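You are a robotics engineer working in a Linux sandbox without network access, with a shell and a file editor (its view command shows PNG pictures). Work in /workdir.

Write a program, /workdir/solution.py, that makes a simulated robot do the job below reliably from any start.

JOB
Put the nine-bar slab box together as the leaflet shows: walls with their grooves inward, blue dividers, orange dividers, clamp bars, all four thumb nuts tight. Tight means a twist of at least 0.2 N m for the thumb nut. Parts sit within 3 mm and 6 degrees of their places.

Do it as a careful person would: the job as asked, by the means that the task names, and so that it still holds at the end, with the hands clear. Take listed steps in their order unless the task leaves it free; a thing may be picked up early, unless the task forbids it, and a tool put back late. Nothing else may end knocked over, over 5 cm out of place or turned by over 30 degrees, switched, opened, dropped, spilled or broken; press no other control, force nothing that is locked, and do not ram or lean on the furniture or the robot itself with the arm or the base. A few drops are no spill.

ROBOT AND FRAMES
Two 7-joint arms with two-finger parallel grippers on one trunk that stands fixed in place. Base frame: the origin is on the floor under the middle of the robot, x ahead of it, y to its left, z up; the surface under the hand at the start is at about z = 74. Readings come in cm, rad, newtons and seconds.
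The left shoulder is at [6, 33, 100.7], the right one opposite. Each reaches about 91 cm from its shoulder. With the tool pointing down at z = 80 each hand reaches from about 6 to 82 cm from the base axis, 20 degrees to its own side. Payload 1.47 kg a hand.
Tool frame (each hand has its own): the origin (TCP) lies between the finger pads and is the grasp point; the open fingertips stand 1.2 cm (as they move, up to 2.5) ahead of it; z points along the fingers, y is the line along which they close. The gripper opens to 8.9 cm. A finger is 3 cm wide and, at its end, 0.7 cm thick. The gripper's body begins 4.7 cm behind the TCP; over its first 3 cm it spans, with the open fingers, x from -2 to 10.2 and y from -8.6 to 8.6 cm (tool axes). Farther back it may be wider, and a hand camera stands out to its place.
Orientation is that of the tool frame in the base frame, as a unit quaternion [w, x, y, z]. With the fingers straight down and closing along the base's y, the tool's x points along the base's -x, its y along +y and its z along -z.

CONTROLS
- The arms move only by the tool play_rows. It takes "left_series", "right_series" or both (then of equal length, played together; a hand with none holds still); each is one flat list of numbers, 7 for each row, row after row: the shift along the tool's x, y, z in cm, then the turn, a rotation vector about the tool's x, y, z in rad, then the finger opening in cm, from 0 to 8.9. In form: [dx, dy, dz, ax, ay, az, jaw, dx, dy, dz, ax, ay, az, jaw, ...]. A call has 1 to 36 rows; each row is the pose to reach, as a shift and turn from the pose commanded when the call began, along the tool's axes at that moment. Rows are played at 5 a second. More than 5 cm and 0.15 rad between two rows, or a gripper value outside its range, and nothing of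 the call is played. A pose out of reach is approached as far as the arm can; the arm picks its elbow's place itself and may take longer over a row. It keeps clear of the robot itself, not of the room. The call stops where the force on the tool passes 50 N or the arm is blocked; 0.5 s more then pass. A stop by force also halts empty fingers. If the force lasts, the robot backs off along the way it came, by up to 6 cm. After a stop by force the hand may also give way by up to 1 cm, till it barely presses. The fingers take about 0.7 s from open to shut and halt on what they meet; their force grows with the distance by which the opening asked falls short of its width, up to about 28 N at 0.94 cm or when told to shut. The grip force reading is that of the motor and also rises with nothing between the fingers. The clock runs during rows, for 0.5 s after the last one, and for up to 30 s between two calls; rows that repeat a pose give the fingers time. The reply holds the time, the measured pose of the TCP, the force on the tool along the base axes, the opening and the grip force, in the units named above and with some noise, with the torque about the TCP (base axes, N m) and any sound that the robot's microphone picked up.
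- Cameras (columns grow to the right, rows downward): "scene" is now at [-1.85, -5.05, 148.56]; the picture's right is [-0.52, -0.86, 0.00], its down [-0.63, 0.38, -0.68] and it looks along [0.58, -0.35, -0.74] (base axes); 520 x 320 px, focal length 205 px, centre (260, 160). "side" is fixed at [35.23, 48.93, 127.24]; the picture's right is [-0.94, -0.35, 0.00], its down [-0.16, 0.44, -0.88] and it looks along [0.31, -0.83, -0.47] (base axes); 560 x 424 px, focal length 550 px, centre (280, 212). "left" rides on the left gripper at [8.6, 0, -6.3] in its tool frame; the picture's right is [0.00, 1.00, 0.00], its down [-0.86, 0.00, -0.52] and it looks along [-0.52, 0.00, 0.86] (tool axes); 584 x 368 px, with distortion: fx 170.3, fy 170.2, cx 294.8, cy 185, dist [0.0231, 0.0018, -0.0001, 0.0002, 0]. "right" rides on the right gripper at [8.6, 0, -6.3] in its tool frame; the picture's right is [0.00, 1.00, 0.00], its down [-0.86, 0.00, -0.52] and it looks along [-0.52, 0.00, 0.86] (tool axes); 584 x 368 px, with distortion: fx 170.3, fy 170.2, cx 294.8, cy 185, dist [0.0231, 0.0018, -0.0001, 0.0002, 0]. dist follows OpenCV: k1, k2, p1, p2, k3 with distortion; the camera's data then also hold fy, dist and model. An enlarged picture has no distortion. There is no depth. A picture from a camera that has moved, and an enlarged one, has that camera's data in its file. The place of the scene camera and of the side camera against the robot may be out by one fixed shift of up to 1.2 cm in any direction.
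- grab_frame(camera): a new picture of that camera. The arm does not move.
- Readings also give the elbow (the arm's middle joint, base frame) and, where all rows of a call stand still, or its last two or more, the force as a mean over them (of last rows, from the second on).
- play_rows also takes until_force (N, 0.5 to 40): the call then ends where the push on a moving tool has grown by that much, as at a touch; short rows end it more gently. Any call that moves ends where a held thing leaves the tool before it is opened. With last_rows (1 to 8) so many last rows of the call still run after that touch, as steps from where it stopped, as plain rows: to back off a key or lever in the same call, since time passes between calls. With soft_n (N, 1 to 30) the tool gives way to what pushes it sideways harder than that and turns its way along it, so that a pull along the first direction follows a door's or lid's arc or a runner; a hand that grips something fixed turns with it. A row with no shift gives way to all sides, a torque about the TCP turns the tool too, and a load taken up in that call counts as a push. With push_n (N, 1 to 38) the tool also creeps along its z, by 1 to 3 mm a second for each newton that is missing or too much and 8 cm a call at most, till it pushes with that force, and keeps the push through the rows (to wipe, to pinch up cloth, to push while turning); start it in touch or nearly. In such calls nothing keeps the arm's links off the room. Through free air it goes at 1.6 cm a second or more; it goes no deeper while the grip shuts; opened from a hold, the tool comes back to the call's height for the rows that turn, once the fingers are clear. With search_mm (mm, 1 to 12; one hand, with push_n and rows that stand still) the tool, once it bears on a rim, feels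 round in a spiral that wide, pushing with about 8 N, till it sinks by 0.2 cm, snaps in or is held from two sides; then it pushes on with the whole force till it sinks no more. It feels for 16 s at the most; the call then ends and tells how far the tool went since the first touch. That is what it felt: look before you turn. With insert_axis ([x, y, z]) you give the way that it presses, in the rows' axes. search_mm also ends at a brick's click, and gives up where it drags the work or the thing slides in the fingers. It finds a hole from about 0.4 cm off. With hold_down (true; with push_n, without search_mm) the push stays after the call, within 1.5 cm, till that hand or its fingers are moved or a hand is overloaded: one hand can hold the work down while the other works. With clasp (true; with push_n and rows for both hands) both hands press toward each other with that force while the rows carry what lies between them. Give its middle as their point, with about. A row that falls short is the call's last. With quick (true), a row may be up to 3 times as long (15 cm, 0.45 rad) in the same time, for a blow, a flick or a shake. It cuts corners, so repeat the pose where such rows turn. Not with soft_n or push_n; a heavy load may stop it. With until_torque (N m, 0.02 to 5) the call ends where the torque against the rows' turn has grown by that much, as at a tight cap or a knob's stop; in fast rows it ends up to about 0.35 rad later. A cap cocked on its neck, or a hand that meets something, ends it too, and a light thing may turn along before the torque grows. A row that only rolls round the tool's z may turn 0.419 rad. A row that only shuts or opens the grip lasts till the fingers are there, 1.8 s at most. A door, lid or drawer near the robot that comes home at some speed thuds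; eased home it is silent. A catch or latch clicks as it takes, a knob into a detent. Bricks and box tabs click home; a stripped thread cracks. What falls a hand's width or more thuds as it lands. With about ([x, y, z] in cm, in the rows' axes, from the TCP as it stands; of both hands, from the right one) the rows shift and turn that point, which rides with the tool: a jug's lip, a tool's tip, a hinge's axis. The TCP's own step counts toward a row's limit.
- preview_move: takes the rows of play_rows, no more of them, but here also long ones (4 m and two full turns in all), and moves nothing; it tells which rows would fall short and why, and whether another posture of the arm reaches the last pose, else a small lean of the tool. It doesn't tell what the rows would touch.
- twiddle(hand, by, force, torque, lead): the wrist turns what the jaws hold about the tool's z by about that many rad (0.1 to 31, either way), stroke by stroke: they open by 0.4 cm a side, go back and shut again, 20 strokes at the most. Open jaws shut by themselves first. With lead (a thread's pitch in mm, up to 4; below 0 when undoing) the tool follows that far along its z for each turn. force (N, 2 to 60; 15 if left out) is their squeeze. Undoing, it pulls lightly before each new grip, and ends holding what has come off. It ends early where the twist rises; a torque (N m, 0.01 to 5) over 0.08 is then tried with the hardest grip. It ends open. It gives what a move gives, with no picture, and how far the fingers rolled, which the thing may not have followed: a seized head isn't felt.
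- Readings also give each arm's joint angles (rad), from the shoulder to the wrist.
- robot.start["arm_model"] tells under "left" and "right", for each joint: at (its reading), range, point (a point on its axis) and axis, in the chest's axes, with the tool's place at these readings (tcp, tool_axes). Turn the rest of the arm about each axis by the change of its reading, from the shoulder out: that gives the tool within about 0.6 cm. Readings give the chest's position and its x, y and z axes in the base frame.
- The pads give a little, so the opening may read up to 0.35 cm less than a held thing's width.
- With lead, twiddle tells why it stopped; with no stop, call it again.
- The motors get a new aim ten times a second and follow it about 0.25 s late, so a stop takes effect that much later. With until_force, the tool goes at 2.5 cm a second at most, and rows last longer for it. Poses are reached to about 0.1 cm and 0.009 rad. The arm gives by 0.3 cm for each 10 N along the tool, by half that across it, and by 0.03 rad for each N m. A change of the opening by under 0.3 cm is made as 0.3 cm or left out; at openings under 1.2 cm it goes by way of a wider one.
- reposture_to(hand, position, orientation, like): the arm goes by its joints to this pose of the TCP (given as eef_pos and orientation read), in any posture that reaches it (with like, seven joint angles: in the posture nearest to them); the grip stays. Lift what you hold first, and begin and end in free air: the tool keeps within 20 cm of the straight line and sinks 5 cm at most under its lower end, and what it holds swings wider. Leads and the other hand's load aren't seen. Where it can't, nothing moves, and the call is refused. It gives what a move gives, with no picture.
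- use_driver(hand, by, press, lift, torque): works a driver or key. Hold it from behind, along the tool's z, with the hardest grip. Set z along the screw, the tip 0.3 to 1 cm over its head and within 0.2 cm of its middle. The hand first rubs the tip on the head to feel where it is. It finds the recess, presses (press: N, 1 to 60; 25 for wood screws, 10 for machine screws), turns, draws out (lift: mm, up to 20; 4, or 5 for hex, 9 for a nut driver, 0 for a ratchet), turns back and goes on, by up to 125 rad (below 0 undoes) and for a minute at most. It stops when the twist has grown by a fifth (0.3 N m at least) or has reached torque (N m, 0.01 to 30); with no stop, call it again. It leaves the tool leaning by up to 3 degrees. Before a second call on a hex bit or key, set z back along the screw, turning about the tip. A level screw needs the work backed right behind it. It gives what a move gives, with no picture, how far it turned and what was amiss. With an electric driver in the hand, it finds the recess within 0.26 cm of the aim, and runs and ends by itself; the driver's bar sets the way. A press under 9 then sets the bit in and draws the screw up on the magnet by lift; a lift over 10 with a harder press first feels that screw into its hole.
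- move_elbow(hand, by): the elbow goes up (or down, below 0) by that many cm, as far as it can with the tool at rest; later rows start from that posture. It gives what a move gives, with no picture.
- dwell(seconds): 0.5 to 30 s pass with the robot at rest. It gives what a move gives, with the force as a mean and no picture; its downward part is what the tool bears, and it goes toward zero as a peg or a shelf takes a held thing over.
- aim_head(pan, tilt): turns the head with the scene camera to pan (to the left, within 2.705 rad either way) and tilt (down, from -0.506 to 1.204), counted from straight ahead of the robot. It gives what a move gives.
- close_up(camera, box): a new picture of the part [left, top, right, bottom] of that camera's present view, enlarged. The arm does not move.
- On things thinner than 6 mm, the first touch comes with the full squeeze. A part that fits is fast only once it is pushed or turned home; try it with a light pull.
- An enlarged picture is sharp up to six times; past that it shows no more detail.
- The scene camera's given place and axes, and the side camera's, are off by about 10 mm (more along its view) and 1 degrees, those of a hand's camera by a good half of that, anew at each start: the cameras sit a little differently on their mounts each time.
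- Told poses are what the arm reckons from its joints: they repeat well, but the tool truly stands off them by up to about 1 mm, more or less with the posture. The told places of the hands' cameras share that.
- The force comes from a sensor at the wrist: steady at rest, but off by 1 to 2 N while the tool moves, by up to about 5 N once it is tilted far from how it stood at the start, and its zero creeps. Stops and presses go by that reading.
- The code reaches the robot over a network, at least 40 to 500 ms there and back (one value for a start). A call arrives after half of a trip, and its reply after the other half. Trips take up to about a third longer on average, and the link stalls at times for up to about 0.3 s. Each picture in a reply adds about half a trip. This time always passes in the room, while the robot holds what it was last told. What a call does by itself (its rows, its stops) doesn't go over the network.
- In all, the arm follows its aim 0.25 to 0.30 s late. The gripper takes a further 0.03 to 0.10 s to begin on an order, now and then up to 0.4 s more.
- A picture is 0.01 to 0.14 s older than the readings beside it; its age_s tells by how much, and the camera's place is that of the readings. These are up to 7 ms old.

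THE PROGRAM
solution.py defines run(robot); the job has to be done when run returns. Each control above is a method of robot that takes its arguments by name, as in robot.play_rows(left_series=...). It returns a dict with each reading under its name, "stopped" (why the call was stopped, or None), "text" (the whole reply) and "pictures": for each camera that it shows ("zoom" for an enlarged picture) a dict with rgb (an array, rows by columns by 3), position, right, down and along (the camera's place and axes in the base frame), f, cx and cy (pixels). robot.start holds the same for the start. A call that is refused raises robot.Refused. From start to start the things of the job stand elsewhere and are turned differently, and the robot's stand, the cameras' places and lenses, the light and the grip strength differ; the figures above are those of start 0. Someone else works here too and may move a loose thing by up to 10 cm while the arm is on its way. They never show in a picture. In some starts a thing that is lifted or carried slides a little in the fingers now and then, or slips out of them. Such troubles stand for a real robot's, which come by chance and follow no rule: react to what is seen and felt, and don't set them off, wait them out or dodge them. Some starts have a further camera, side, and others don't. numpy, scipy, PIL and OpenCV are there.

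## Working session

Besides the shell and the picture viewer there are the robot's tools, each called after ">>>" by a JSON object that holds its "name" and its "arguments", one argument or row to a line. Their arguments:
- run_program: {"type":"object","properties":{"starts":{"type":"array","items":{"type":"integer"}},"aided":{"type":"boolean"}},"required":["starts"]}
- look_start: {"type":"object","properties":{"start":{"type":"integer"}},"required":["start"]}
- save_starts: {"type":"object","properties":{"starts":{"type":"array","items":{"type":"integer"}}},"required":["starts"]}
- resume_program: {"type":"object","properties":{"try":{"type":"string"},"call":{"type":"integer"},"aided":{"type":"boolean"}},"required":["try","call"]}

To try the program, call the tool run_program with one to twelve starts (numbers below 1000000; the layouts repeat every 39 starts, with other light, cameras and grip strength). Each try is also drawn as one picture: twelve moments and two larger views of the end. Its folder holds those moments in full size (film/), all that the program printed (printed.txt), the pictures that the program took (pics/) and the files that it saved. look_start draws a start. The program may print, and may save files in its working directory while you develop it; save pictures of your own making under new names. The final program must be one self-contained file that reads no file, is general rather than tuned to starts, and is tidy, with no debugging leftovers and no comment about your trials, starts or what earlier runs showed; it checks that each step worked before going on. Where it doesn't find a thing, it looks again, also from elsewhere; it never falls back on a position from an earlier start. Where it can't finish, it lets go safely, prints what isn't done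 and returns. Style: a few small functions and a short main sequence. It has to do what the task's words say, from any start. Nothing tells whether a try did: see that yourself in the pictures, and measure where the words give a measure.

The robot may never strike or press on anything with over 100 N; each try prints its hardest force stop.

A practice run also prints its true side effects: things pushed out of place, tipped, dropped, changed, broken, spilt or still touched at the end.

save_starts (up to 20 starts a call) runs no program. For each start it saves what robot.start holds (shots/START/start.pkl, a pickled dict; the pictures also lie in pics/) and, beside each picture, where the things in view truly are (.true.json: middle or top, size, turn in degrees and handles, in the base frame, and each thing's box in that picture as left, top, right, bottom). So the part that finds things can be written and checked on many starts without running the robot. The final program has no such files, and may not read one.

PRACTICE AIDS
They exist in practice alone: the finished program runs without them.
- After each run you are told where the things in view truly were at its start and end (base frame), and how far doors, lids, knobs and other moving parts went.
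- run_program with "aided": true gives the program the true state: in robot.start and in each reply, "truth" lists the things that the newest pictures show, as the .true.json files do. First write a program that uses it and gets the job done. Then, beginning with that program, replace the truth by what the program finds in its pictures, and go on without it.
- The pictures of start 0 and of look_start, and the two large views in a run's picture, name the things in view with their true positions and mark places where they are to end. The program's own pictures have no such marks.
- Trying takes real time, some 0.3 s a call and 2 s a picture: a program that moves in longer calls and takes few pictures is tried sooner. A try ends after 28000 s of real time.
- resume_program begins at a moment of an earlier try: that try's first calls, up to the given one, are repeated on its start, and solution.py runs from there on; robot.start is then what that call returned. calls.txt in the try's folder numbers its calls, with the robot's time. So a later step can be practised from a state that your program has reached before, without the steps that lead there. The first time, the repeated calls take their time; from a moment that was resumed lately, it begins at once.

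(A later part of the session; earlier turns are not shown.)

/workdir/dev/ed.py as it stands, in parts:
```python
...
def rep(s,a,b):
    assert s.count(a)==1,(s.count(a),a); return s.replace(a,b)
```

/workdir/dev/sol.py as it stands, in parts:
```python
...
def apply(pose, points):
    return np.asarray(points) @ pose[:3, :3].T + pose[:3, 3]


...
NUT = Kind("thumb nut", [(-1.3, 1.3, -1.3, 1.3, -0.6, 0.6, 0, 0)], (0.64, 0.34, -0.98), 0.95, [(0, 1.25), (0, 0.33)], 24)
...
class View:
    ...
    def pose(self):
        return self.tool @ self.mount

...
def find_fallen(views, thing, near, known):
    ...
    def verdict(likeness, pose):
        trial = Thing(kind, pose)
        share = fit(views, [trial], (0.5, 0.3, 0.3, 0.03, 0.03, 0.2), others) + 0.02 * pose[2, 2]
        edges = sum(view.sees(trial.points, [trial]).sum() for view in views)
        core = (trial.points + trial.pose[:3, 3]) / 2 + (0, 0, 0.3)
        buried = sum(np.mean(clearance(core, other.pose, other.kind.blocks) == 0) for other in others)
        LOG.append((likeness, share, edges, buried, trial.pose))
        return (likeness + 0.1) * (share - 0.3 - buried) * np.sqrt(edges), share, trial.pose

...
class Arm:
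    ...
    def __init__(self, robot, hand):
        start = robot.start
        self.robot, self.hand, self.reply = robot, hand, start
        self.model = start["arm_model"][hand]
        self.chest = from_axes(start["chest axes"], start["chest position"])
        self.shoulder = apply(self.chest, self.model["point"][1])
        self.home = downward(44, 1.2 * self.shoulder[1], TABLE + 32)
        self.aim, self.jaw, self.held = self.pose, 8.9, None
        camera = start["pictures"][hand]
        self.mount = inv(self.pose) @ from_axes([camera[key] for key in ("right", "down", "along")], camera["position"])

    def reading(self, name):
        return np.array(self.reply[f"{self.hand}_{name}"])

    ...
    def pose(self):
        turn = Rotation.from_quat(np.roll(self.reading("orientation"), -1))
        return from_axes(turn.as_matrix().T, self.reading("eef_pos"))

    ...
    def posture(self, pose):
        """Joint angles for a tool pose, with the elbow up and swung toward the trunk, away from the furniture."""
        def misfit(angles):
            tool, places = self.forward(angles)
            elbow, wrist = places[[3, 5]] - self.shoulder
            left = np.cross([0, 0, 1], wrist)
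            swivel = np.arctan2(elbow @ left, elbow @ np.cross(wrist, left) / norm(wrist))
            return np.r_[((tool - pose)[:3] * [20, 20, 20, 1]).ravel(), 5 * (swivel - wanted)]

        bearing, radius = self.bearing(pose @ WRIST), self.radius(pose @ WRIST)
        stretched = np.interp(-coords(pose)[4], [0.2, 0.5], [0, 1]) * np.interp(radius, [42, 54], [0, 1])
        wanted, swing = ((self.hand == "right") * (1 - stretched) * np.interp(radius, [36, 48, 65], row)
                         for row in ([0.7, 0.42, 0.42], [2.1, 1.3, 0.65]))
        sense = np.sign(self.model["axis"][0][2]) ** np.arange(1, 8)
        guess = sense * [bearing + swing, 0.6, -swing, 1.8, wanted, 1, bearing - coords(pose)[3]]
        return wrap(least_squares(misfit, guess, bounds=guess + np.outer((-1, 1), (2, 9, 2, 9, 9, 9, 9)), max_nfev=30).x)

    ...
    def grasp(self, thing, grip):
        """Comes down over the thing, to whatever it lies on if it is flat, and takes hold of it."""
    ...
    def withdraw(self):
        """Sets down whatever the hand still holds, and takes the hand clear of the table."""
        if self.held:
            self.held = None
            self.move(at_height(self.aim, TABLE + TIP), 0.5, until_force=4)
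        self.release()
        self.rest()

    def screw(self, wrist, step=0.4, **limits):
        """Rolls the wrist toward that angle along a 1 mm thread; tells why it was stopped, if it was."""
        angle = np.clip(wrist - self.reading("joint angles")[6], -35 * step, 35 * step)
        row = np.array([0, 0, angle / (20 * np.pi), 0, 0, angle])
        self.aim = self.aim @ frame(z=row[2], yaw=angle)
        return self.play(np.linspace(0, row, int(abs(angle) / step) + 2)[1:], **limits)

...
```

```bash
cd /workdir; sed -n 660,1010p dev/sol.py; cat dev/res.py dev/stub.py dev/runner.py dev/drops2.py
```

```text
        views = []
        for x, y, side in SURVEY:
            self.arm.travel(downward(x - abs(aside), y + aside, TABLE + 30, side * QUARTER))
            views.append(self.arm.look())
        return views

    def take_stock(self):
        """Finds the base, the parts, and whatever else of colour lies about."""
        self.arm.grip(0)
        views = self.survey()
        calibrate(views)
        if not find(views, self.box, []) and not find(self.survey(5), self.box, []):
            raise Stuck("the base wasn't found")
        self.base.pose = max((self.base.pose @ turn for turn in BASE.turns), key=lambda pose: pose[1, 0])
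        racks = [[Thing(kind, frame(0, y, TABLE + 0.6 + kind.half[2])) for kind, y in RACKED.items()] for _ in range(2)]
        for group in racks + [[Thing(kind, frame(z=TABLE + kind.half[2]))] for kind in [BAR] * 2 + [NUT] * 4]:
            if find(views, group, self.things) or find(self.survey(5), group, self.things):
                self.loose += group
                self.racks += [Thing(RACK, at_height(thing.pose, TABLE)) for thing in group if thing.kind is BLUE]
        grid, image = mosaic(views, TABLE + 1)
        self.clutter = grid[::3, ::3][np.ptp(image[::3, ::3], axis=2) > 0.4]
        for thing in self.things:
            self.clutter = self.clutter[clearance(self.clutter, thing.pose, thing.kind.blocks) > 2 * thing.kind.half[2]]

    def search(self, thing, near):
        """Looks over the table for a part that has been moved, or has fallen near that pose."""
        for aside in (0, 5, -5):
            views = self.survey(aside)
            if thing.kind in (BAR, NUT):
                thing.pose = frame(*near[:2, 3], TABLE + thing.kind.half[2])
                if find(views, [thing], self.things) and thing.kind is NUT:
                    return
            if thing.kind is not NUT and find_fallen(views, thing, near, self.things):
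                return
        raise Stuck(f"one {thing.kind.name} can't be found")

    def locate(self, thing, yaw):
        """Measures from close by how a loose part stands, and which way up."""
        views, flipped = self.arm.look_at(thing, yaw), Thing(thing.kind, thing.pose @ downward())
        slack = (0.3, 0.2, 0.2, 0.02, 0.02, 0.08) if thing.askew else (0.6, 0.3, 0, 0.02, 0, 0)
        others = [other for other in self.things if other is not thing]
        share = fit(views, [thing], slack, others)
        if thing.kind in RACKED and fit(views, [flipped], slack, others) > max(share, SEEN) + 0.05:
            thing.pose = flipped.pose
        elif share < SEEN - 0.1 * thing.kind.round:
            raise Lost(thing.pose)

    def locate_box(self, yaw, lean=0.15):
        for aside in (0, 5, -5):
            if fit(self.arm.look_at(self.base, yaw, lean), self.box, (0.6, 0.3, 0, 0.02, 0, 0), self.things) > SEEN:
                return
            find(self.survey(aside), self.box, self.things)
        raise Stuck("the box can't be made out")

    def best_grip(self, thing):
        """The cost, arm and tool pose of the most upright grip that keeps clear of the neighbours."""
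        obstacles, options = self.obstacles(thing), []
        for arm in [self.arm] if thing.askew else [self.arm, self.helper]:
            for tips, oddness in thing.holds():
                grips = ((lean, tips @ frame(pitch=lean) @ frame(min(2 * lean, 1.1), 0, -TIP)) for lean in np.arange(0, 1.11, 0.05))
                for lean, grip in islice((each for each in grips if arm.twist(each[1]) < 2.4 and arm.reaches(each[1])), 1):
                    room = hand_room(obstacles, grip, thing.width(grip) + PLAY)
                    options.append((3 / (min(room, 1.3) + 0.3) + 5 * lean + 0.1 * arm.twist(grip) + oddness, arm, grip))
            if options:
                return min(options, key=lambda option: option[0])
        raise Stuck(f"the {thing.kind.name} is out of reach")

    def free_spot(self, thing, arm, room):
        """A tool pose that stands the held thing on bare table within easy reach."""
        def merit(tool):
            pose = tool @ arm.held.pose
            brink = apply(pose, thing.kind.strokes)[..., 0].min() - 26
            return min(room, brink, clearance(obstacles, pose, thing.kind.blocks).min()) - 0.02 * norm(tool - arm.aim)

        obstacles = self.obstacles(thing)[::3]
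        _, _, z, _, pitch, _ = coords(frame(z=TABLE + thing.kind.half[2]) @ inv(arm.held.pose))
        spots = [frame(x, y, z) for x, y in product(range(34, 66, 3), range(-64, 4, 3))]
        tools = [downward(*spot[:3, 3], arm.bearing(spot) + turn, -pitch) for spot in spots if 31 < self.arm.radius(spot) < 66
                 for turn in ([0] if thing.kind.round else np.linspace(-QUARTER, QUARTER, 5))]
        return max(filter(arm.reaches, tools), key=merit)

    def carry(self, arm, goal):
        """Takes the held part to the goal; a nut goes round the near side of the box, not over its open cells."""
        if arm is self.arm and arm.held.kind is NUT:
            start, end = (np.arctan2(*apply(inv(self.base.pose), pose[:3, 3])[:2]) for pose in (arm.aim, goal))
            for angle in np.linspace(start, end, int(abs(end - start) / 0.6) + 2)[1:-1].clip(-QUARTER, QUARTER):
                spot = self.base.pose @ frame(yaw=-angle) @ frame(y=20)
                arm.travel(downward(*spot[:2, 3], CRUISE, arm.bearing(spot)))
        arm.travel(goal)

    def set_down(self, thing, arm, room=5):
        arm.rise()
        spot = self.free_spot(thing, arm, room)
        self.carry(arm, at_height(spot, arm.aim[2, 3]))
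        arm.lower(above(spot, -0.5))
        thing.pose = spot @ arm.held.pose
        arm.release()

    def turn_over(self, nut):
        """Turns the held nut over on the table in two quarter turns, standing it on its rim in between."""
        arm = self.arm
        self.set_down(nut, arm, 16)
        for heights in ((0.7, 1.2), (1.3, 0.8)):
            before, after = (downward(*nut.pose[:2, 3], TABLE + z, arm.bearing(nut.pose) - QUARTER, lean) @ frame(z=-TIP)
                             for z, lean in zip(heights, (-0.52, 1.05)))
            self.seize(arm, nut, before)
            arm.rise()
            arm.travel(at_height(after, CRUISE))
            arm.lower(after)
            arm.release()

    def turn_upright(self, thing):
        """Has the other hand take the held part by its end and roll it upright; then takes it back by its top."""
        arm, helper, kind = self.arm, self.helper, thing.kind
        offset, lean = arm.held.pose[0, 3], -np.arctan(arm.held.pose[2, 0] / arm.held.pose[0, 0])
        arm.travel(downward(46, -10, TABLE + 22, np.copysign(QUARTER, offset + 10 * lean - 1), lean))
        thing.pose = arm.pose @ arm.held.pose
        end = frame(yaw=np.pi * (thing.pose[1, 0] < 0)) @ downward(kind.half[0], lean=-QUARTER)
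        try:
            helper.grip(6)
            helper.swing(thing.pose @ end @ frame(z=-7))
            helper.move(thing.pose @ end, until_force=6)
            helper.close_on(thing, thing.pose @ end)
            arm.grip(arm.gap + PLAY)
            arm.rise(TABLE + 34)
            thing.pose = frame(*coords(thing.pose)[:4])
            helper.screw(helper.posture(thing.pose @ end)[6], 0.15)
            helper.move(thing.pose @ end)
            top = downward(z=kind.half[2] - kind.bite + TIP)
            arm.grasp(thing, min((thing.pose @ turn @ top for turn in BASE.turns), key=lambda grip: grip[1, 0]))
        finally:
            helper.grip(4)
            helper.move(helper.aim @ frame(z=-7))
            helper.swing(helper.home)

    def seat(self, place, held):
        """The tool pose at which a part held like that is in its place."""
        return min((self.base.pose @ place @ turn @ inv(held.pose) for turn in held.kind.turns), key=self.arm.twist)

    def slot_in(self, place):
        """Brings the held wall, divider or bar down into its place; tells whether it went in."""
        arm = self.arm
        arm.rise()
        _, _, _, yaw, pitch, _ = coords(self.seat(place, arm.held))
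        self.locate_box(yaw, -pitch)
        goal = self.seat(place, arm.held)
        arm.travel(at_height(goal, CRUISE))
        return arm.ease_in(goal, 2 if arm.held.kind is BAR else 5) and self.box_stayed()

    def box_stayed(self):
        return fit([self.arm.look()], self.box, (0.15, 0.15, 0, 0.01, 0, 0), self.things) > SEEN

    def start_nut(self, place):
        """Feels the held nut onto its stud and gives it a first turn; tells whether it then resists a light pull."""
        arm = self.arm
        arm.rise()
        self.carry(arm, at_height(self.seat(place, arm.held), CRUISE))
        if not self.box_stayed():
            self.locate_box(0)
        goal = self.seat(place, arm.held)
        arm.travel(at_height(goal, CRUISE))
        unloaded = arm.push_at(frame(z=2.2) @ goal)
        arm.play(np.zeros((5, 6)), push_n=5, search_mm=5)
        arm.aim = arm.pose
        arm.screw(2.6, until_torque=0.15)
        started = arm.aim
        return any(arm.push_at(frame(z=lift) @ started) < unloaded - 2.5 for lift in np.arange(0.2, 1.5, 0.2))

    def regrip(self, seat, wrist):
        """Takes a new hold of a nut on its stud, with the wrist rolled to that angle."""
        arm = self.arm
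        arm.grip(2 * NUT.half[1] + PLAY)
        arm.screw(wrist)
        arm.move(downward(*seat[:3, 3], coords(arm.aim)[3]))
        arm.grip(0)
        if arm.gap < 2:
            raise Stuck("a thumb nut came off its stud")

    def tighten(self, place):
        """Runs a started nut down stroke by stroke, then twists it tight."""
        arm = self.arm
        self.locate_box(0)
        seat = self.seat(place, Thing(NUT, inv(downward(z=TIP - 0.3))))
        arm.travel(at_height(seat, CRUISE))
        arm.lower(seat)
        for _ in range(14):
            self.regrip(seat, -2.6)
            if arm.screw(2.6, until_torque=0.15):
                break
        for torque in (0.3, 0.3, 0.27, 0.25, 0.23, 0.23, 0.22, 0.22):
            self.regrip(seat, 0)
            if arm.screw(2.6, 0.03, until_torque=torque):
                return arm.release()
        raise Stuck("a thumb nut doesn't come tight")

    def press_home(self, thing):
        """Presses on the part; tells whether its top is at the right height."""
        proud = self.arm.touch(apply(thing.pose, (0, 0.35, thing.kind.half[2])))
        self.arm.rise()
        return abs(proud) < 0.35

    def drag_clear(self, thing, grip):
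        """Draws a part under the fingertips away from its neighbours, or toward the robot; a nut on its rim topples."""
        def crowding(pull):
            return round(np.exp(-clearance(self.obstacles(thing), pull @ thing.pose, thing.kind.blocks)).sum())

        arm, pulls = self.arm, [frame(3 * np.cos(way), 3 * np.sin(way)) for way in coords(grip)[3] + QUARTER * np.array([1, -1, 0, 2])]
        pull = min(pulls, key=crowding if thing.kind is NUT or thing.drags % 4 == 0 else lambda pull: pull[0, 3])
        arm.release()
        if arm.touch(apply(thing.pose, apply(inv(thing.pose), grip[:3, 3]) * (thing.kind is not NUT, 0, 0)), -coords(grip)[4]) > -0.4:
            arm.move(pull @ arm.aim, 0.15, push_n=6, until_force=12)
            arm.aim, thing.drags = arm.pose, thing.drags + 1

    def seize(self, arm, thing, grip, cramped=False):
        """Grasps the part; one that lies too awkwardly for it is shifted for the next try."""
        if thing.kind is not NUT or thing.pose[2, 2] > 0.85:
            with suppress(Lost):
                return arm.grasp(thing, grip)
        if arm is self.arm and (cramped or thing.askew or thing.kind is NUT):
            self.drag_clear(thing, grip)
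        raise Lost(thing.pose)

    def pick_up(self, thing):
        """Looks at the part and lifts it, upright; tells with which arm."""
        _, arm, grip = self.best_grip(thing)
        self.locate(thing, coords(grip)[3] if arm is self.arm else self.arm.bearing(grip))
        cost, arm, grip = self.best_grip(thing)
        if arm is self.helper:
            self.arm.rest()
        self.seize(arm, thing, grip, cost > 7)
        arm.rise(CRUISE + 4 * thing.askew)
        if arm is self.arm and not arm.holds_squarely and (thing.kind in RACKED or arm.held.pose[2, 2] > -0.3):
            self.turn_upright(thing)
        return arm

    def attempt(self, thing, place=None):
        """Tries once to bring the part to its place in the box, or else to a free spot; tells whether it is in the box."""
        try:
            arm = self.pick_up(thing)
            if place is None or arm is self.helper or not arm.holds_squarely:
                self.set_down(thing, arm)
            elif any(self.start_nut(place) if thing.kind is NUT else self.slot_in(place) for _ in range(3)):
                arm.release()
                return True
            elif thing.kind is NUT:
                self.turn_over(thing)
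            else:
                self.set_down(thing, arm)
            self.helper.rest()
        except Lost as lost:
            self.helper.withdraw()
            self.arm.withdraw()
            self.search(thing, *lost.args)
        return False

    def add(self, kind, place):
        """Puts one part of that kind into its place."""
        def effort(thing):
            turn = coords(inv(thing.pose) @ self.base.pose @ place)[3]
            return self.best_grip(thing)[0] + 10 * abs(turn) * (kind is SHORT) - 99 * thing.askew

        if all(thing.kind is not kind for thing in self.loose):
            self.loose.append(Thing(kind, self.base.pose))
            self.search(self.loose[-1], self.base.pose)
        for _ in range(16):
            thing = min((thing for thing in self.loose if thing.kind is kind), key=effort)
            if self.attempt(thing, place):
                if kind is NUT:
                    self.tighten(place)
                thing.pose = self.base.pose @ place
                if self.press_home(thing):
                    self.loose.remove(thing)
                    return self.box.append(thing)
                if kind is NUT:
                    break
                self.search(thing, thing.pose)
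        raise Stuck(f"one {kind.name} could not be brought to its place")

    def make_room(self):
        """Clears the table for the base to come within the hand's upright reach; tells how far that is."""
        studs = [(self.base.pose @ place)[:2, 3] for kind, place in LEAFLET if kind is NUT]
        pull = max(norm(studs - self.arm.shoulder[:2], axis=1).max() - 68, 0)
        near = frame(-pull) @ self.base.pose
        self.clutter = np.vstack([self.clutter, *apply(near, level_grid(-11.5, 12, -9.5, 10, -0.9, 1))])
        for thing in self.loose:
            for _ in range(5):
                if thing.kind in (BAR, NUT) and clearance(thing.points, near, BASE.blocks).min() < 2.5:
                    self.attempt(thing)
        return pull

    def slide_box(self, handle, by):
        """Slides the box away from the robot, holding it by one of its parts."""
        goal = self.base.pose[0, 3] + by
        for _ in range(3):
            self.locate_box(QUARTER)
            rest = goal - self.base.pose[0, 3]
            if abs(rest) < 1:
                return
            _, arm, grip = self.best_grip(handle)
            with suppress(Lost):
                arm.grasp(handle, grip)
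                arm.move(frame(rest) @ arm.aim, 0.5, until_force=30)
            shift(self.box, frame(*(arm.pose - grip)[:2, 3]) @ self.base.pose)
            arm.release()

    def assemble(self):
        self.get_ready()
        self.take_stock()
        pull = self.make_room()
        self.add(*LEAFLET[0])
        self.slide_box(self.box[1], -pull)
        for kind, place in LEAFLET[1:]:
            self.add(kind, place)
        self.slide_box(self.box[10], pull)


def run(robot):
    job = Job(robot)
    try:
        job.assemble()
    except (Stuck, robot.Refused) as trouble:
        print(f"Stopped: {trouble}. Not fitted:", ", ".join(kind.name for kind, _ in LEAFLET[len(job.box) - 1:]) or "nothing")
    for arm in (job.helper, job.arm):
        with suppress(Stuck, robot.Refused):
            arm.withdraw()
"""practice fixture: go on from a logged moment (picked by the clock)"""
import sys; sys.path.insert(0,'/workdir/dev')
from runner import *
CASES=[('028_start67',1405),('028_start65',68),('028_start64',473)]; COUNT=1
def clock(d,n): return max(r.get('clock',0) for _,_,r in spy.load(d)[:n+1])
def run(robot):
    now=robot.dwell(seconds=0.5)['clock']; d,n=min(CASES,key=lambda c:abs(clock(*c)-now))
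    robot,job=resume(robot,d,n); st=pickle.load(open(f'/workdir/runs/{d}/state{n}.pkl','rb'))
    try:
        if 'near' in st: job.search(job.loose[st['index']],st['near'])
        for kind,place in LEAFLET[len(job.box)-1:][:COUNT]: job.add(kind,place)
        job.arm.withdraw(); print('done')
    except Exception: robot.say(traceback.format_exc()); print(traceback.format_exc()[-200:])
import sys; sys.path.insert(0,'/workdir/dev')
from runner import run
"""dev only: runs sol.run with logging"""
import sol, spy, traceback, time, pickle, numpy as np
from sol import *
def c4(p): c=coords(p); c[3:]=np.degrees(c[3:]); return c
def dump(job,f,**more):
    pickle.dump(dict({k:[(t.kind.name,t.pose) for t in getattr(job,k)] for k in('box','loose','racks')},clutter=job.clutter,mount=job.arm.mount,**more),open(f,'wb'))
def let_fall(arm,goal,rng):
    'opens the jaws somewhere on the way to goal'
    ch=inv(arm.aim)@goal; row=np.r_[ch[:3,3],Rotation.from_matrix(ch[:3,:3]).as_rotvec()]
    row*=min(1,rng.uniform(3,20)/norm(row[:3])); n=int(max(norm(row[:3])/4,norm(row[3:])/0.14))+1
    jaws=[0]*n; jaws[-2:]=[arm.gap+1.2]*len(jaws[-2:]); held,arm.held=arm.held,None
    arm.call('play_rows',right_series=[float(v) for r,j in zip(np.linspace(0,row,n+1)[1:],jaws) for v in (*r,j)]); arm.aim=arm.pose
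    arm.grip(0); arm.held=held; arm.call('dwell',seconds=0.5)
def hook(robot):
    robot=spy.Spy(robot); say=robot.say
    def truth(t):
        c=[x for x in robot.truth if x['name'].endswith(t.kind.name)]
        if not c: return ''
        x=min(c,key=lambda x:norm(np.array(x['centre'][:2])-t.pose[:2,3])); return f"true {x['centre']} {x['yaw']} {x['tilt']} err {t.pose[:3,3]-x['centre']}"
    fit0,find0=sol.fit,sol.find; quiet=[0]
    def fit(views,things,slack,others=()):
        p=things[0].pose; q=fit0(views,things,slack,others)
        if not quiet[0]: say(f'  #fit {things[0].kind.name} n={len(things)} v={len(views)} q={q:.2f} at {c4(things[0].pose)[:4]} moved {c4(inv(p)@things[0].pose)}',truth(things[0]))
        return q
    def find(views,group,*a):
        quiet[0]=1; t=time.time(); r=find0(views,group,*a); quiet[0]=0; say(f'  #find {group[0].kind.name} n={len(group)} {r} at {c4(group[0].pose)[:4]} {time.time()-t:.1f}s'); return r
    ff0=sol.find_fallen
    def ff(views,thing,*a):
        quiet[0]=1; r=ff0(views,thing,*a); quiet[0]=0; say(f'  #find_fallen {thing.kind.name} {r} at {c4(thing.pose)}',truth(thing)); return r
    sol.fit,sol.find,sol.find_fallen=fit,find,ff
    def show(a): return f'{a.kind.name}@{c4(a.pose)[:4].round(1)}' if isinstance(a,Thing) else a.name if isinstance(a,Kind) else a.hand if isinstance(a,Arm) else str(c4(a)) if np.shape(a)==(4,4) else '%.2f'%a if isinstance(a,float) else str(a)
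    def wrapm(cls,name,begin=True):
        f=getattr(cls,name,None)
        def g(self,*a,**k):
            if begin: say(f'#{name}',*map(show,a))
            if name in('add','attempt','search'): dump(self,f'state{robot.n}.pkl',**(dict(index=self.loose.index(a[0]),near=a[1]) if name=='search' else {}))
            try: r=f(self,*a,**k)
            except Exception as e: say(f'#{name} raised',type(e).__name__,*map(show,e.args)); raise
            if r is not None: say(f'  #{name} ->',show(r),*([] if begin else map(show,a)))
            return r
        if f: setattr(cls,name,g)
    for n in ('add','attempt','set_down','turn_over','turn_upright','drag_clear','search','slide_box','tighten','make_room','press_home','start_nut','box_stayed'): wrapm(Job,n)
    wrapm(Arm,'grasp')
    wrapm(Arm,'lower',False); wrapm(Arm,'ease_in')
    return robot
def run(robot):
    robot=hook(robot)
    try: sol.run(robot)
    except Exception: robot.say(traceback.format_exc()); print(traceback.format_exc()[-120:])
KINDS={k.name:k for k in (RACK,BASE,LONG,SHORT,BLUE,ORANGE,BAR,NUT)}
def resume(robot,d,n):
    """Job as it stood at the add() that began after call n of run d"""
    robot=hook(robot)
    robot.start=pickle.load(open(f'/workdir/runs/{d}/replies.pkl','rb'))[2]
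    job=Job(robot); st=pickle.load(open(f'/workdir/runs/{d}/state{n}.pkl','rb'))
    job.box=[Thing(KINDS[k],p) for k,p in st['box']]; job.loose=[Thing(KINDS[k],p) for k,p in st['loose']]; job.racks=[Thing(RACK,p) for k,p in st.get('racks',[])]; job.base=job.box[0]; job.clutter=st['clutter']; job.arm.mount[:]=st['mount']
    r=robot.dwell(seconds=0.5)
    for a in (job.arm,job.helper): a.reply=r; a.aim=a.pose; a.jaw=0 if a.reading('finger_force')>10 else a.gap
    return robot,job
"""practice fixture: the whole job, with the jaws opened on purpose once during most carries"""
import sys; sys.path.insert(0,'/workdir/dev')
from runner import *
STEPS=14; CHANCE=0.35
def run(robot):
    seed=int(abs(np.sum(robot.start['pictures']['right']['rgb'],dtype=np.int64)))%100003; rng=np.random.default_rng(seed)
    robot=hook(robot); tried=set(); add=Job.add
    def dropping(insert):
      def ins(job,place):
        if len(job.box) not in tried:
            tried.add(len(job.box))
            if rng.random()<CHANCE:
                a=job.arm; a.rise(); robot.say('#PRACTICE DROP'); print('drop',len(job.box),end='; ')
                to=job.base.pose[:2,3]+rng.normal(size=2)*3
                if a.held.kind is NUT: to=a.aim[:2,3]+rng.normal(size=2)*3
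                let_fall(a,downward(*to,90,coords(job.seat(place,a.held))[3]),rng)
        return insert(job,place)
      return ins
    def ad(job,*a):
        if len(job.box)>STEPS: raise Stuck('practice over')
        return add(job,*a)
    Job.slot_in,Job.start_nut,Job.add=dropping(Job.slot_in),dropping(Job.start_nut),ad
    try: sol.run(robot)
    except Exception: robot.say(traceback.format_exc()); print(traceback.format_exc()[-200:])
```

```bash
cd /workdir/dev; cat ed.py; cat t11.py; cat lg es ev
```

```text
"""dev: replace top-level defs / methods in sol.py"""
import re
def between(s,a,b,new):
    i=s.index(a); j=s.index(b,i+1); return s[:i]+new+s[j:]
def rep(s,a,b):
    assert s.count(a)==1,(s.count(a),a); return s.replace(a,b)
from dr import *
import sys
def e(p,t): return np.r_[p[:3,3]-t['centre'],np.degrees(wrap(coords(p)[3]-np.radians(t['yaw']))),np.degrees(np.arccos(min(1,p[2,2])))-t['tilt']].round(1)
P={}
for c in allcases(sys.argv[1]):
    if c["kind"] is NUT: continue
    sol.LOG.clear(); t0=time.time(); t=c['thing']; r=find_fallen(c['views'][:8],t,c['at'],c['known']); P[c['name']]=t.pose
    R=sorted([((l+.1)*(s-.3-b)*n**.5,l,s,b,p) for l,s,n,b,p in sol.LOG],key=lambda x:-x[0]); ok=lambda x:norm(e(x[4],c['true'])[:3])<.7 and abs(e(x[4],c['true'])[4])<12
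    f=lambda X:'%.1f(%.2f/%.2f/%.2f)'%X[0][:4] if X else '-'
    G=[x for x in R if ok(x)]
    print(c['name'],c['kind'].name[:6],'%.0fs'%(time.time()-t0),int(r),int(t.askew),c['true']['tilt'],e(t.pose,c['true']),len(G),f(G),'flip',f([x for x in R if not ok(x) and norm(e(x[4],c['true'])[:3])<.7]),'bad',f([x for x in R if norm(e(x[4],c['true'])[:3])>1]),flush=True)
pickle.dump(P,open('fallen.pkl','wb'))
#!/bin/bash
# compact log: lg RUN FROM TO (line numbers)
sed -n "${2:-1},${3:-\$}p" /workdir/runs/$1/log.txt | sed -E 's/ +/ /g; s/\[ /[/g; s/ \]/]/g; s/-?0\. /0 /g; s/-?0\.\]/0]/g; s/ rt=[0-9]+//; s/ t=[0-9.]+//' | cut -c1-${W:-190}
#!/bin/bash
W=260 /workdir/dev/ev $1 | awk "/$2/{f=1} f" | grep -v '#attempt\|#search\|#set_down [^r]' | sed -E 's/moved \[[^]]*\]//; s/ err .*//; s/ T=\[[^]]*\]//; s/n=1( v=2)?//; s/; the commanded.*//' | cut -c1-200
#!/bin/bash
# events of a run
W=${W:-175} /workdir/dev/lg $1 | grep -n '#\|leant\|thud\|left the tool\|REFUSED\|passed\|blocked' | grep -v '#lower\|#fit base\|#ease_in \[\|#ease_in -> True\|#box_stayed$\|box_stayed -> True\|#press_home [a-z]\|press_home -> True\|#attempt -> \|#start_nut \[\|#grasp [^r]' | sed -n "${2:-1},${3:-\$}p"
```

```bash
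cd /workdir/dev; cp sol.py sol_034.py; python3 - <<'E'
from ed import *
s=open('sol.py').read()
s=rep(s,'''        self.shoulder = apply(self.chest, self.model["point"][1])
''','''        self.shoulder = apply(self.chest, self.model["point"][1])
        self.sense = np.sign(self.model["axis"][0][2]) ** np.arange(1, 8)  # the two arms' joints are mirrored
''')
s=rep(s,'''        sense = np.sign(self.model["axis"][0][2]) ** np.arange(1, 8)
        guess = sense * [''','''        guess = self.sense * [''')
s=rep(s,'''        angle = np.clip(wrist - self.reading("joint angles")[6], -35 * step, 35 * step)''','''        angle = self.sense[6] * np.clip(wrist - self.reading("joint angles")[6], -35 * step, 35 * step)''')
s=rep(s,'''arm.held.pose[0, 3], -np.arctan(arm.held.pose[2, 0]''','''arm.held.pose[0, 3], np.arctan(arm.held.pose[2, 0]''')
s=rep(s,'''        if thing.kind is not NUT or thing.pose[2, 2] > 0.85:
            with suppress(Lost):
                return arm.grasp(thing, grip)
''','''        with suppress(Lost):
            return arm.grasp(thing, grip)
''')
open('sol.py','w').write(s)
E
cp res.py ../solution.py; ls ../runs | tail -20; cat dr.py
```

```text
025_start45
025_start48
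026_start45
026_start48
027_start58
027_start59
027_start61
027_start62
028_start63
028_start64
028_start65
028_start67
028_start68
028_start69
029_start67
030_start65
031_start64
032_start67
033_start65
034_start64
"""dev: dataset of dropped parts: cases(run glob) -> dict(views, known, kind, at, true)"""
from d import *
import glob
KINDS['rack']=RACK
def cases(pat):
    for d in sorted(glob.glob(f'/workdir/runs/{pat}')):
        fs=sorted(glob.glob(d+'/drop*.pkl'),key=lambda f:int(f.split('drop')[-1][:-4]))
        if not fs: continue
        V=load(d.split('/')[-1])
        for f in fs:
            st=pickle.load(open(f,'rb')); st['name']=d.split('/')[-1][-2:]+'_'+str(st['n0'])
            st['views']=[v for v in V if st['n0']<v.n<=st['n1']]; st['kind']=KINDS[st['kind']]; st['V']=V
            for k in('box','loose','racks'): st[k]=[Thing(KINDS[n],p) for n,p in st[k]]
            st['known']=st['box']+st['loose']+st['racks']; yield st
def crop(v,things,c,others=(),k=1.5,w=170,h=125):
    im=overlay(v,things,others,k) if things else cv2.resize(np.uint8(v.image[:,:,::-1]),None,fx=k,fy=k)
    u=(v.project(np.array(c,float))*k).astype(int)+300; im=cv2.copyMakeBorder(im,300,300,300,300,0); return im[u[1]-h:u[1]+h,u[0]-w:u[0]+w].copy()
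def sheet(ims,names,cols=4,f='m1'):
    for im,n in zip(ims,names): cv2.putText(im,n,(3,14),0,.45,(0,0,255),1,cv2.LINE_AA)
    ims=ims+[ims[0]*0]*(-len(ims)%cols); cv2.imwrite(f'/workdir/pics/{f}.png',np.vstack([np.hstack(ims[i:i+cols]) for i in range(0,len(ims),cols)]))
def searches(pat):
    for d in sorted(glob.glob(f'/workdir/runs/{pat}')):
        sts=[(int(f.split('state')[-1][:-4]),pickle.load(open(f,'rb'))) for f in glob.glob(d+'/state*.pkl')]
        sts=sorted([x for x in sts if 'near' in x[1]],key=lambda x:x[0])
        if not sts: continue
        V=load(d.split('/')[-1],keep=lambda n:n<45 or any(0<n-m<40 for m,_ in sts))
        for n,st in sts:
            for k in('box','loose','racks'): st[k]=[Thing(KINDS[n],p) for n,p in st[k]]
            st['known']=st['box']+st['loose']+st['racks']; t=st['thing']=st['loose'][st['index']]; st['kind']=t.kind; st['at']=st['near']
            st['views']=[v for v in V if v.n>n][:8]; st['name']=d.split('/')[-1][1:3]+'.'+d.split('start')[-1]+'_'+str(n)
            U=[u for v in st['views'] for u in v.truth if u['name']==t.kind.name and all(norm(o.pose[:3,3]-u['centre'])>.8 for o in st['known'] if o is not t and o.kind is t.kind)]
            if U: st['true']=min(U,key=lambda u:norm(u['centre'][:2]-st['at'][:2,3])); yield st
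def allcases(pat):
    for c in cases(pat):
        c['thing']=Thing(c['kind'],at_height(frame(*coords(c['at'])[:4]),77.1)); yield c
    yield from searches(pat)
```

>>> {"name": "resume_program", "arguments": {
  "try": "028_start64",
  "call": 473,
  "aided": true
}}

```text
start 64: the program ran to its end; ended at 789 s after 62 calls; force stops 0; side effects: none; picture: runs/035_start64/film.png
truly, at the start (base frame, cm): slab box base middle [75.9, -34.9, 78.1], turned -94.0 degrees; long wall middle [73.9, -16.7, 77.1], turned 0.0 degrees; long wall middle [73.9, -50.1, 77.1], turned -180.0 degrees; short wall middle [73.9, -12.4, 77.1], turned 0.0 degrees; short wall middle [73.9, -54.4, 77.1], turned -180.0 degrees; blue divider middle [73.9, -8.4, 77.1], turned 0.0 degrees; blue divider middle [73.9, -58.4, 77.1], turned -180.0 degrees; orange divider middle [73.9, -4.9, 77.1], turned 0.0 degrees; orange divider middle [73.9, -61.9, 77.1], turned -180.0 degrees; clamp bar middle [61.7, -36.2, 74.5], turned -86.0 degrees; clamp bar middle [56.6, -38.3, 74.5], turned -93.0 degrees; thumb nut middle [59.0, -12.3, 74.6], turned -64.0 degrees; thumb nut middle [50.6, -11.4, 74.6], turned 87.0 degrees; thumb nut middle [47.5, -28.0, 74.6], turned 126.0 degrees; thumb nut middle [51.9, -39.2, 74.6], turned 92.0 degrees; green soap strip middle [59.9, 35.3, 74.7], turned -1.0 degrees
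truly, at the end (base frame, cm): slab box base middle [64.8, -34.6, 78.1], turned -94.0 degrees; long wall middle [57.0, -34.1, 77.7], turned 86.0 degrees; long wall middle [72.6, -35.1, 77.7], turned -94.0 degrees; short wall middle [65.5, -24.7, 77.7], turned -4.0 degrees; short wall middle [64.1, -44.5, 77.7], turned 177.0 degrees; blue divider middle [62.4, -34.4, 77.7], turned 86.0 degrees; blue divider middle [67.1, -34.7, 77.7], turned -94.0 degrees; orange divider middle [65.0, -31.5, 77.7], turned -4.0 degrees; orange divider middle [64.5, -37.7, 77.7], turned -4.0 degrees; clamp bar middle [46.0, -46.1, 74.5], turned -63.0 degrees; clamp bar middle [37.0, -46.1, 74.5], turned -68.0 degrees; thumb nut middle [59.0, -12.3, 74.6], turned -64.0 degrees; thumb nut middle [50.6, -11.4, 74.6], turned 87.0 degrees; thumb nut middle [47.5, -28.0, 74.6], turned 126.0 degrees; thumb nut middle [40.1, -25.0, 74.6], turned 106.0 degrees; green soap strip middle [59.9, 35.3, 74.7], turned -1.0 degrees
done
```

>>> {"name": "resume_program", "arguments": {
  "try": "028_start65",
  "call": 68,
  "aided": true
}}

```text
start 65: the program ran to its end; ended at 1464 s after 803 calls; force stops 0; side effects: none; picture: runs/036_start65/film.png
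truly, at the start (base frame, cm): slab box base middle [70.8, -27.7, 78.1], turned -90.0 degrees; long wall middle [68.9, -11.7, 77.1], turned 0.0 degrees; long wall middle [68.9, -45.1, 77.1], turned -180.0 degrees; short wall middle [68.9, -7.4, 77.1], turned 0.0 degrees; short wall middle [68.9, -49.4, 77.1], turned -180.0 degrees; blue divider middle [68.9, -3.4, 77.1], turned 0.0 degrees; blue divider middle [68.9, -53.4, 77.1], turned -180.0 degrees; orange divider middle [68.9, 0.1, 77.1], turned 0.0 degrees; orange divider middle [68.9, -56.9, 77.1], turned -180.0 degrees; clamp bar middle [44.3, -48.9, 74.5], turned 14.0 degrees; clamp bar middle [46.8, -31.7, 74.5], turned -154.0 degrees; thumb nut middle [51.5, -9.7, 74.6], turned -11.0 degrees; thumb nut middle [48.8, -19.7, 74.6], turned -175.0 degrees; thumb nut middle [62.4, -68.3, 74.6], turned 160.0 degrees; thumb nut middle [84.7, -57.0, 74.6], turned 77.0 degrees; green soap strip middle [54.9, 9.8, 74.7], turned 0.0 degrees
truly, at the end (base frame, cm): slab box base middle [70.6, -26.9, 78.1], turned -91.0 degrees; long wall middle [68.9, -11.7, 77.1], turned 0.0 degrees; long wall middle [62.9, -26.7, 77.7], turned 89.0 degrees; short wall middle [68.9, -7.4, 77.1], turned 0.0 degrees; short wall middle [68.6, -49.4, 77.1], turned -180.0 degrees; blue divider middle [68.9, -3.4, 77.1], turned 0.0 degrees; blue divider middle [69.2, -53.3, 78.2], turned -179.0 degrees; orange divider middle [68.9, 0.1, 77.1], turned 0.0 degrees; orange divider middle [68.9, -56.9, 77.1], turned -180.0 degrees; clamp bar middle [44.3, -48.6, 74.5], turned 17.0 degrees; clamp bar middle [40.0, -30.9, 74.5], turned -87.0 degrees; thumb nut middle [51.5, -9.7, 74.6], turned -11.0 degrees; thumb nut middle [48.8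, -19.7, 74.6], turned -175.0 degrees; thumb nut middle [62.4, -68.3, 74.6], turned 160.0 degrees; thumb nut middle [84.7, -57.0, 74.6], turned 77.0 degrees; green soap strip middle [54.9, 40.3, 74.7], turned -1.0 degrees
done
```

```bash
cd /workdir/dev; ./es 035_start64 '#' | head -30; echo; ./es 036_start65 '#' | cut -c1-150 | head -120
```

```text
2:#add orange divider [-3.15 0 3.05 90 0 0]
10: #fit orange divider  q=0.81 at [67.69 -47.76 75.95 175.75]  true [67.8, -47.9, 76.2] 176.0 150
11: #fit orange divider  q=0.60 at [67.65 -47.72 75.71 175.72]  true [67.8, -47.9, 76.2] 176.0 150
20:#turn_upright orange divider@[67.7 -47.8 75.9 175.8]

27: #find_fallen long wall True at [66.94 -41.85 76. -179.85 -0.31 -50.93] true [66.9, -41.8, 76.0] -180.0 51
28:#add long wall [0 7.8 3.1 0 0 0]
36: #fit long wall  q=0.73 at [66.94 -41.8 75.91 -179.88]  true [66.9, -41.8, 76.0] -180.0 51
37: #fit long wall  q=0.62 at [66.77 -41.77 75.96 -179.99]  true [66.9, -41.8, 76.0] -180.0 51
45:#grasp raised Lost [66.94 -41.8 75.91 -179.88 0.15 -50.58]
46:#drag_clear long wall@[66.9 -41.8 75.9 -179.9] [66.83 -43.54 77.34 -11.04 -9.19 -128.51]
87: #find_fallen long wall True at [69.87 -41.82 75.99 -179.57 -0.09 -51.51] true [69.8, -41.7, 76.0] -180.0 51
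96: #fit long wall  q=0.74 at [69.9 -41.81 75.91 -179.41]  true [69.8, -41.7, 76.0] -180.0 51
97: #fit long wall  q=0.60 at [69.79 -41.75 76.02 -179.69]  true [69.8, -41.7, 76.0] -180.0 51
105:#grasp raised Lost [69.9 -41.81 75.91 -179.41 0.66 -50.29]
106:#drag_clear long wall@[69.9 -41.8 75.9 -179.4] [69.73 -43.58 77.37 -15.14 -13.28 -127.77]
147: #find_fallen long wall True at [68.59 -41.82 75.98 -179.84 -0.33 -51.15] true [68.5, -41.8, 76.0] -180.0 51
156: #fit long wall  q=0.73 at [68.58 -41.81 75.91 -179.78]  true [68.5, -41.8, 76.0] -180.0 51
157: #fit long wall  q=0.61 at [68.41 -41.77 75.98 -179.95]  true [68.5, -41.8, 76.0] -180.0 51
165:#grasp raised Lost [68.58 -41.81 75.91 -179.78 -0.17 -51.]
166:#drag_clear long wall@[68.6 -41.8 75.9 -179.8] [68.45 -43.58 77.34 -13.29 -10.56 -127.77]
207: #find_fallen long wall True at [67.23 -41.76 75.96 179.97 -0.16 -52.1] true [67.2, -41.7, 75.9] -180.0 52
216: #fit long wall  q=0.73 at [67.22 -41.79 75.8 -179.81]  true [67.2, -41.7, 75.9] -180.0 52
217: #fit long wall  q=0.58 at [67.07 -41.75 75.94 -179.85]  true [67.2, -41.7, 75.9] -180.0 52
225:#grasp raised Lost [67.22 -41.79 75.8 -179.81 0.31 -51.17]
226:#drag_clear long wall@[67.2 -41.8 75.8 -179.8] [67.08 -43.56 77.22 -13.38 -10.98 -127.49]
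267: #find_fallen long wall True at [65.86 -41.68 75.95 179.96 -0.19 -53.01] true [65.8, -41.6, 75.9] 180.0 53
276: #fit long wall  q=0.74 at [65.88 -41.71 75.88 -179.91]  true [65.8, -41.6, 75.9] 180.0 53
277: #fit long wall  q=0.62 at [65.71 -41.65 75.93 179.97]  true [65.8, -41.6, 75.9] 180.0 53
285:#grasp raised Lost [65.88 -41.71 75.88 -179.91 0.48 -52.24]
286:#drag_clear long wall@[65.9 -41.7 75.9 -179.9] [65.77 -43.49 77.26 -11.34 -9.19 -126.79]
327: #find_fallen long wall True at [68.89 -41.65 75.92 179.68 -0.22 -53.11] true [68.8, -41.6, 75.9] 180.0 53
336: #fit long wall  q=0.73 at [68.88 -41.66 75.79 179.85]  true [68.8, -41.6, 75.9] 180.0 53
337: #fit long wall  q=0.61 at [68.67 -41.59 75.99 179.66]  true [68.8, -41.6, 75.9] 180.0 53
345:#grasp raised Lost [68.88 -41.66 75.79 179.85 0.41 -52.01]
346:#drag_clear long wall@[68.9 -41.7 75.8 179.9] [68.7 -43.47 77.2 -16.22 -12.58 -126.15]
387: #find_fallen long wall True at [67.66 -41.62 75.91 179.93 -0.19 -53.45] true [67.6, -41.6, 75.9] 180.0 53
396: #fit long wall  q=0.71 at [67.7 -41.62 75.74 -179.85]  true [67.6, -41.6, 75.9] 180.0 53
397: #fit long wall  q=0.55 at [67.57 -41.56 75.83 179.97]  true [67.6, -41.6, 75.9] 180.0 53
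405:#grasp raised Lost [67.7 -41.62 75.74 -179.85 0.6 -53.19]
406:#drag_clear long wall@[67.7 -41.6 75.7 -179.8] [67.52 -43.46 77.11 -16.18 -12.44 -124.93]
449: #find_fallen long wall True at [66.34 -41.59 75.91 179.95 -0.05 -54.2] true [66.3, -41.5, 75.9] 180.0 54
458: #fit long wall  q=0.70 at [66.35 -41.61 75.84 -179.94]  true [66.3, -41.5, 75.9] 180.0 54
459: #fit long wall  q=0.62 at [66.16 -41.54 75.94 179.99]  true [66.3, -41.5, 75.9] 180.0 54
467:#grasp raised Lost [66.35 -41.61 75.84 -179.94 0.24 -53.14]
468:#drag_clear long wall@[66.4 -41.6 75.8 -179.9] [66.21 -43.42 77.2 -13.85 -10.45 -125.56]
511: #find_fallen long wall True at [64.6 -41.45 75.93 179.8 -0.38 -56.64] true [64.5, -41.4, 75.8] 180.0 55
520: #fit long wall  q=0.76 at [64.6 -41.43 75.78 -179.99]  true [64.5, -41.4, 75.8] 180.0 55
521: #fit long wall  q=0.64 at [64.41 -41.38 75.88 179.85]  true [64.5, -41.4, 75.8] 180.0 55
529:#grasp raised Lost [64.6 -41.43 75.78 -179.99 0.17 -54.47]
530:#drag_clear long wall@[64.6 -41.4 75.8 -180] [64.49 -43.26 77.09 -11.74 -8.43 -124.64]
573: #find_fallen long wall True at [63.16 -41.35 75.78 179.91 -0.45 -56.09] true [63.1, -41.3, 75.8] 180.0 56
582: #fit long wall  q=0.73 at [63.19 -41.32 75.75 179.72]  true [63.1, -41.3, 75.8] 180.0 56
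583: #fit long wall  q=0.61 at [63.08 -41.29 75.9 179.94]  true [63.1, -41.3, 75.8] 180.0 56
591:#grasp raised Lost [63.19 -41.32 75.75 179.72 -0.33 -56.37]
592:#drag_clear long wall@[63.2 -41.3 75.8 179.7] [57.15 -43.13 77.01 -5.05 -2.84 -123.53]
633: #find_fallen long wall True at [60.88 -41. 75.68 178.5 0.11 -59.54] true [60.8, -40.9, 75.7] 179.0 59
642: #fit long wall  q=0.75 at [60.86 -40.95 75.68 178.48]  true [60.8, -40.9, 75.7] 179.0 59
643: #fit long wall  q=0.65 at [61.35 -40.93 75.75 178.52]  true [60.8, -40.9, 75.7] 179.0 59
650:#grasp raised Lost [60.86 -40.95 75.68 178.48 -0.1 -60.25]
651:#drag_clear long wall@[60.9 -41. 75.7 178.5] [60.89 -40.06 77.25 -1.52 0.1 150.25]
691: #find_fallen long wall True at [58.16 -41.91 75.86 -174.65 0.29 -55.53] true [58.2, -41.9, 75.8] -175.0 55
700: #fit long wall  q=0.73 at [58.22 -41.9 75.84 -174.62]  true [58.2, -41.9, 75.8] -175.0 55
701: #fit long wall  q=0.60 at [58.64 -41.8 75.88 -174.65]  true [58.2, -41.9, 75.8] -175.0 55
709:#grasp raised Lost [58.22 -41.9 75.84 -174.62 -0.11 -55.38]
710:#drag_clear long wall@[58.2 -41.9 75.8 -174.6] [58.29 -43.75 77.12 -6.49 -7.98 -123.8]
751: #find_fallen long wall True at [56.58 -42.92 75.89 -167.51 -0.26 -54.33] true [56.5, -42.8, 75.9] -168.0 54
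760: #fit long wall  q=0.72 at [56.58 -42.91 75.8 -167.37]  true [56.5, -42.8, 75.9] -168.0 54
761: #fit long wall  q=0.61 at [56.9 -42.79 75.85 -167.41]  true [56.5, -42.8, 75.9] -168.0 54
769:#grasp raised Lost [56.58 -42.91 75.8 -167.37 0.11 -54.66]
770:#drag_clear long wall@[56.6 -42.9 75.8 -167.4] [53.93 -45.41 77.1 -1.54 -9.95 -124.09]
811: #find_fallen long wall True at [53.76 -42.7 75.63 -167.12 3.92 -80.45] true [53.7, -42.7, 75.6] -167.0 79
820: #fit long wall  q=0.75 at [53.74 -42.71 75.64 -167.34]  true [53.7, -42.7, 75.6] -167.0 79
821: #fit long wall  q=0.74 at [54.27 -42.55 75.78 -167.48]  true [53.7, -42.7, 75.6] -167.0 79
830:#turn_upright long wall@[53.7 -42.7 75.6 -167.3]
875: #ease_in -> False
897: #ease_in -> False
919: #ease_in -> False
936: #fit long wall  q=0.75 at [42.54 -7.35 76.5 -144.82]  true [42.5, -7.4, 76.5] -145.0 0
937: #fit long wall  q=0.56 at [42.04 -7.65 76.5 -144.73]  true [42.5, -7.4, 76.5] -145.0 0
```

```bash
cd /workdir/dev; cp sol.py sol_log.py; python3 - <<'E'
from ed import *
s=open('sol.py').read()
s=rep(s,'''        LOG.append((likeness, share, edges, buried, trial.pose))
''','')
s=rep(s,'''
LOG=[]
''','''

''')
s=rep(s,'''    for arm in (job.helper, job.arm):
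        with suppress(Stuck, robot.Refused):
            arm.withdraw()
''','''    finally:
        for arm in (job.helper, job.arm):
            with suppress(Stuck, robot.Refused):
                arm.withdraw()
''')
open('sol.py','w').write(s)
E
python3 -c "import sol"; cp sol.py sol_037.py; cp stub.py ../solution.py
```

```text
(no output)
```

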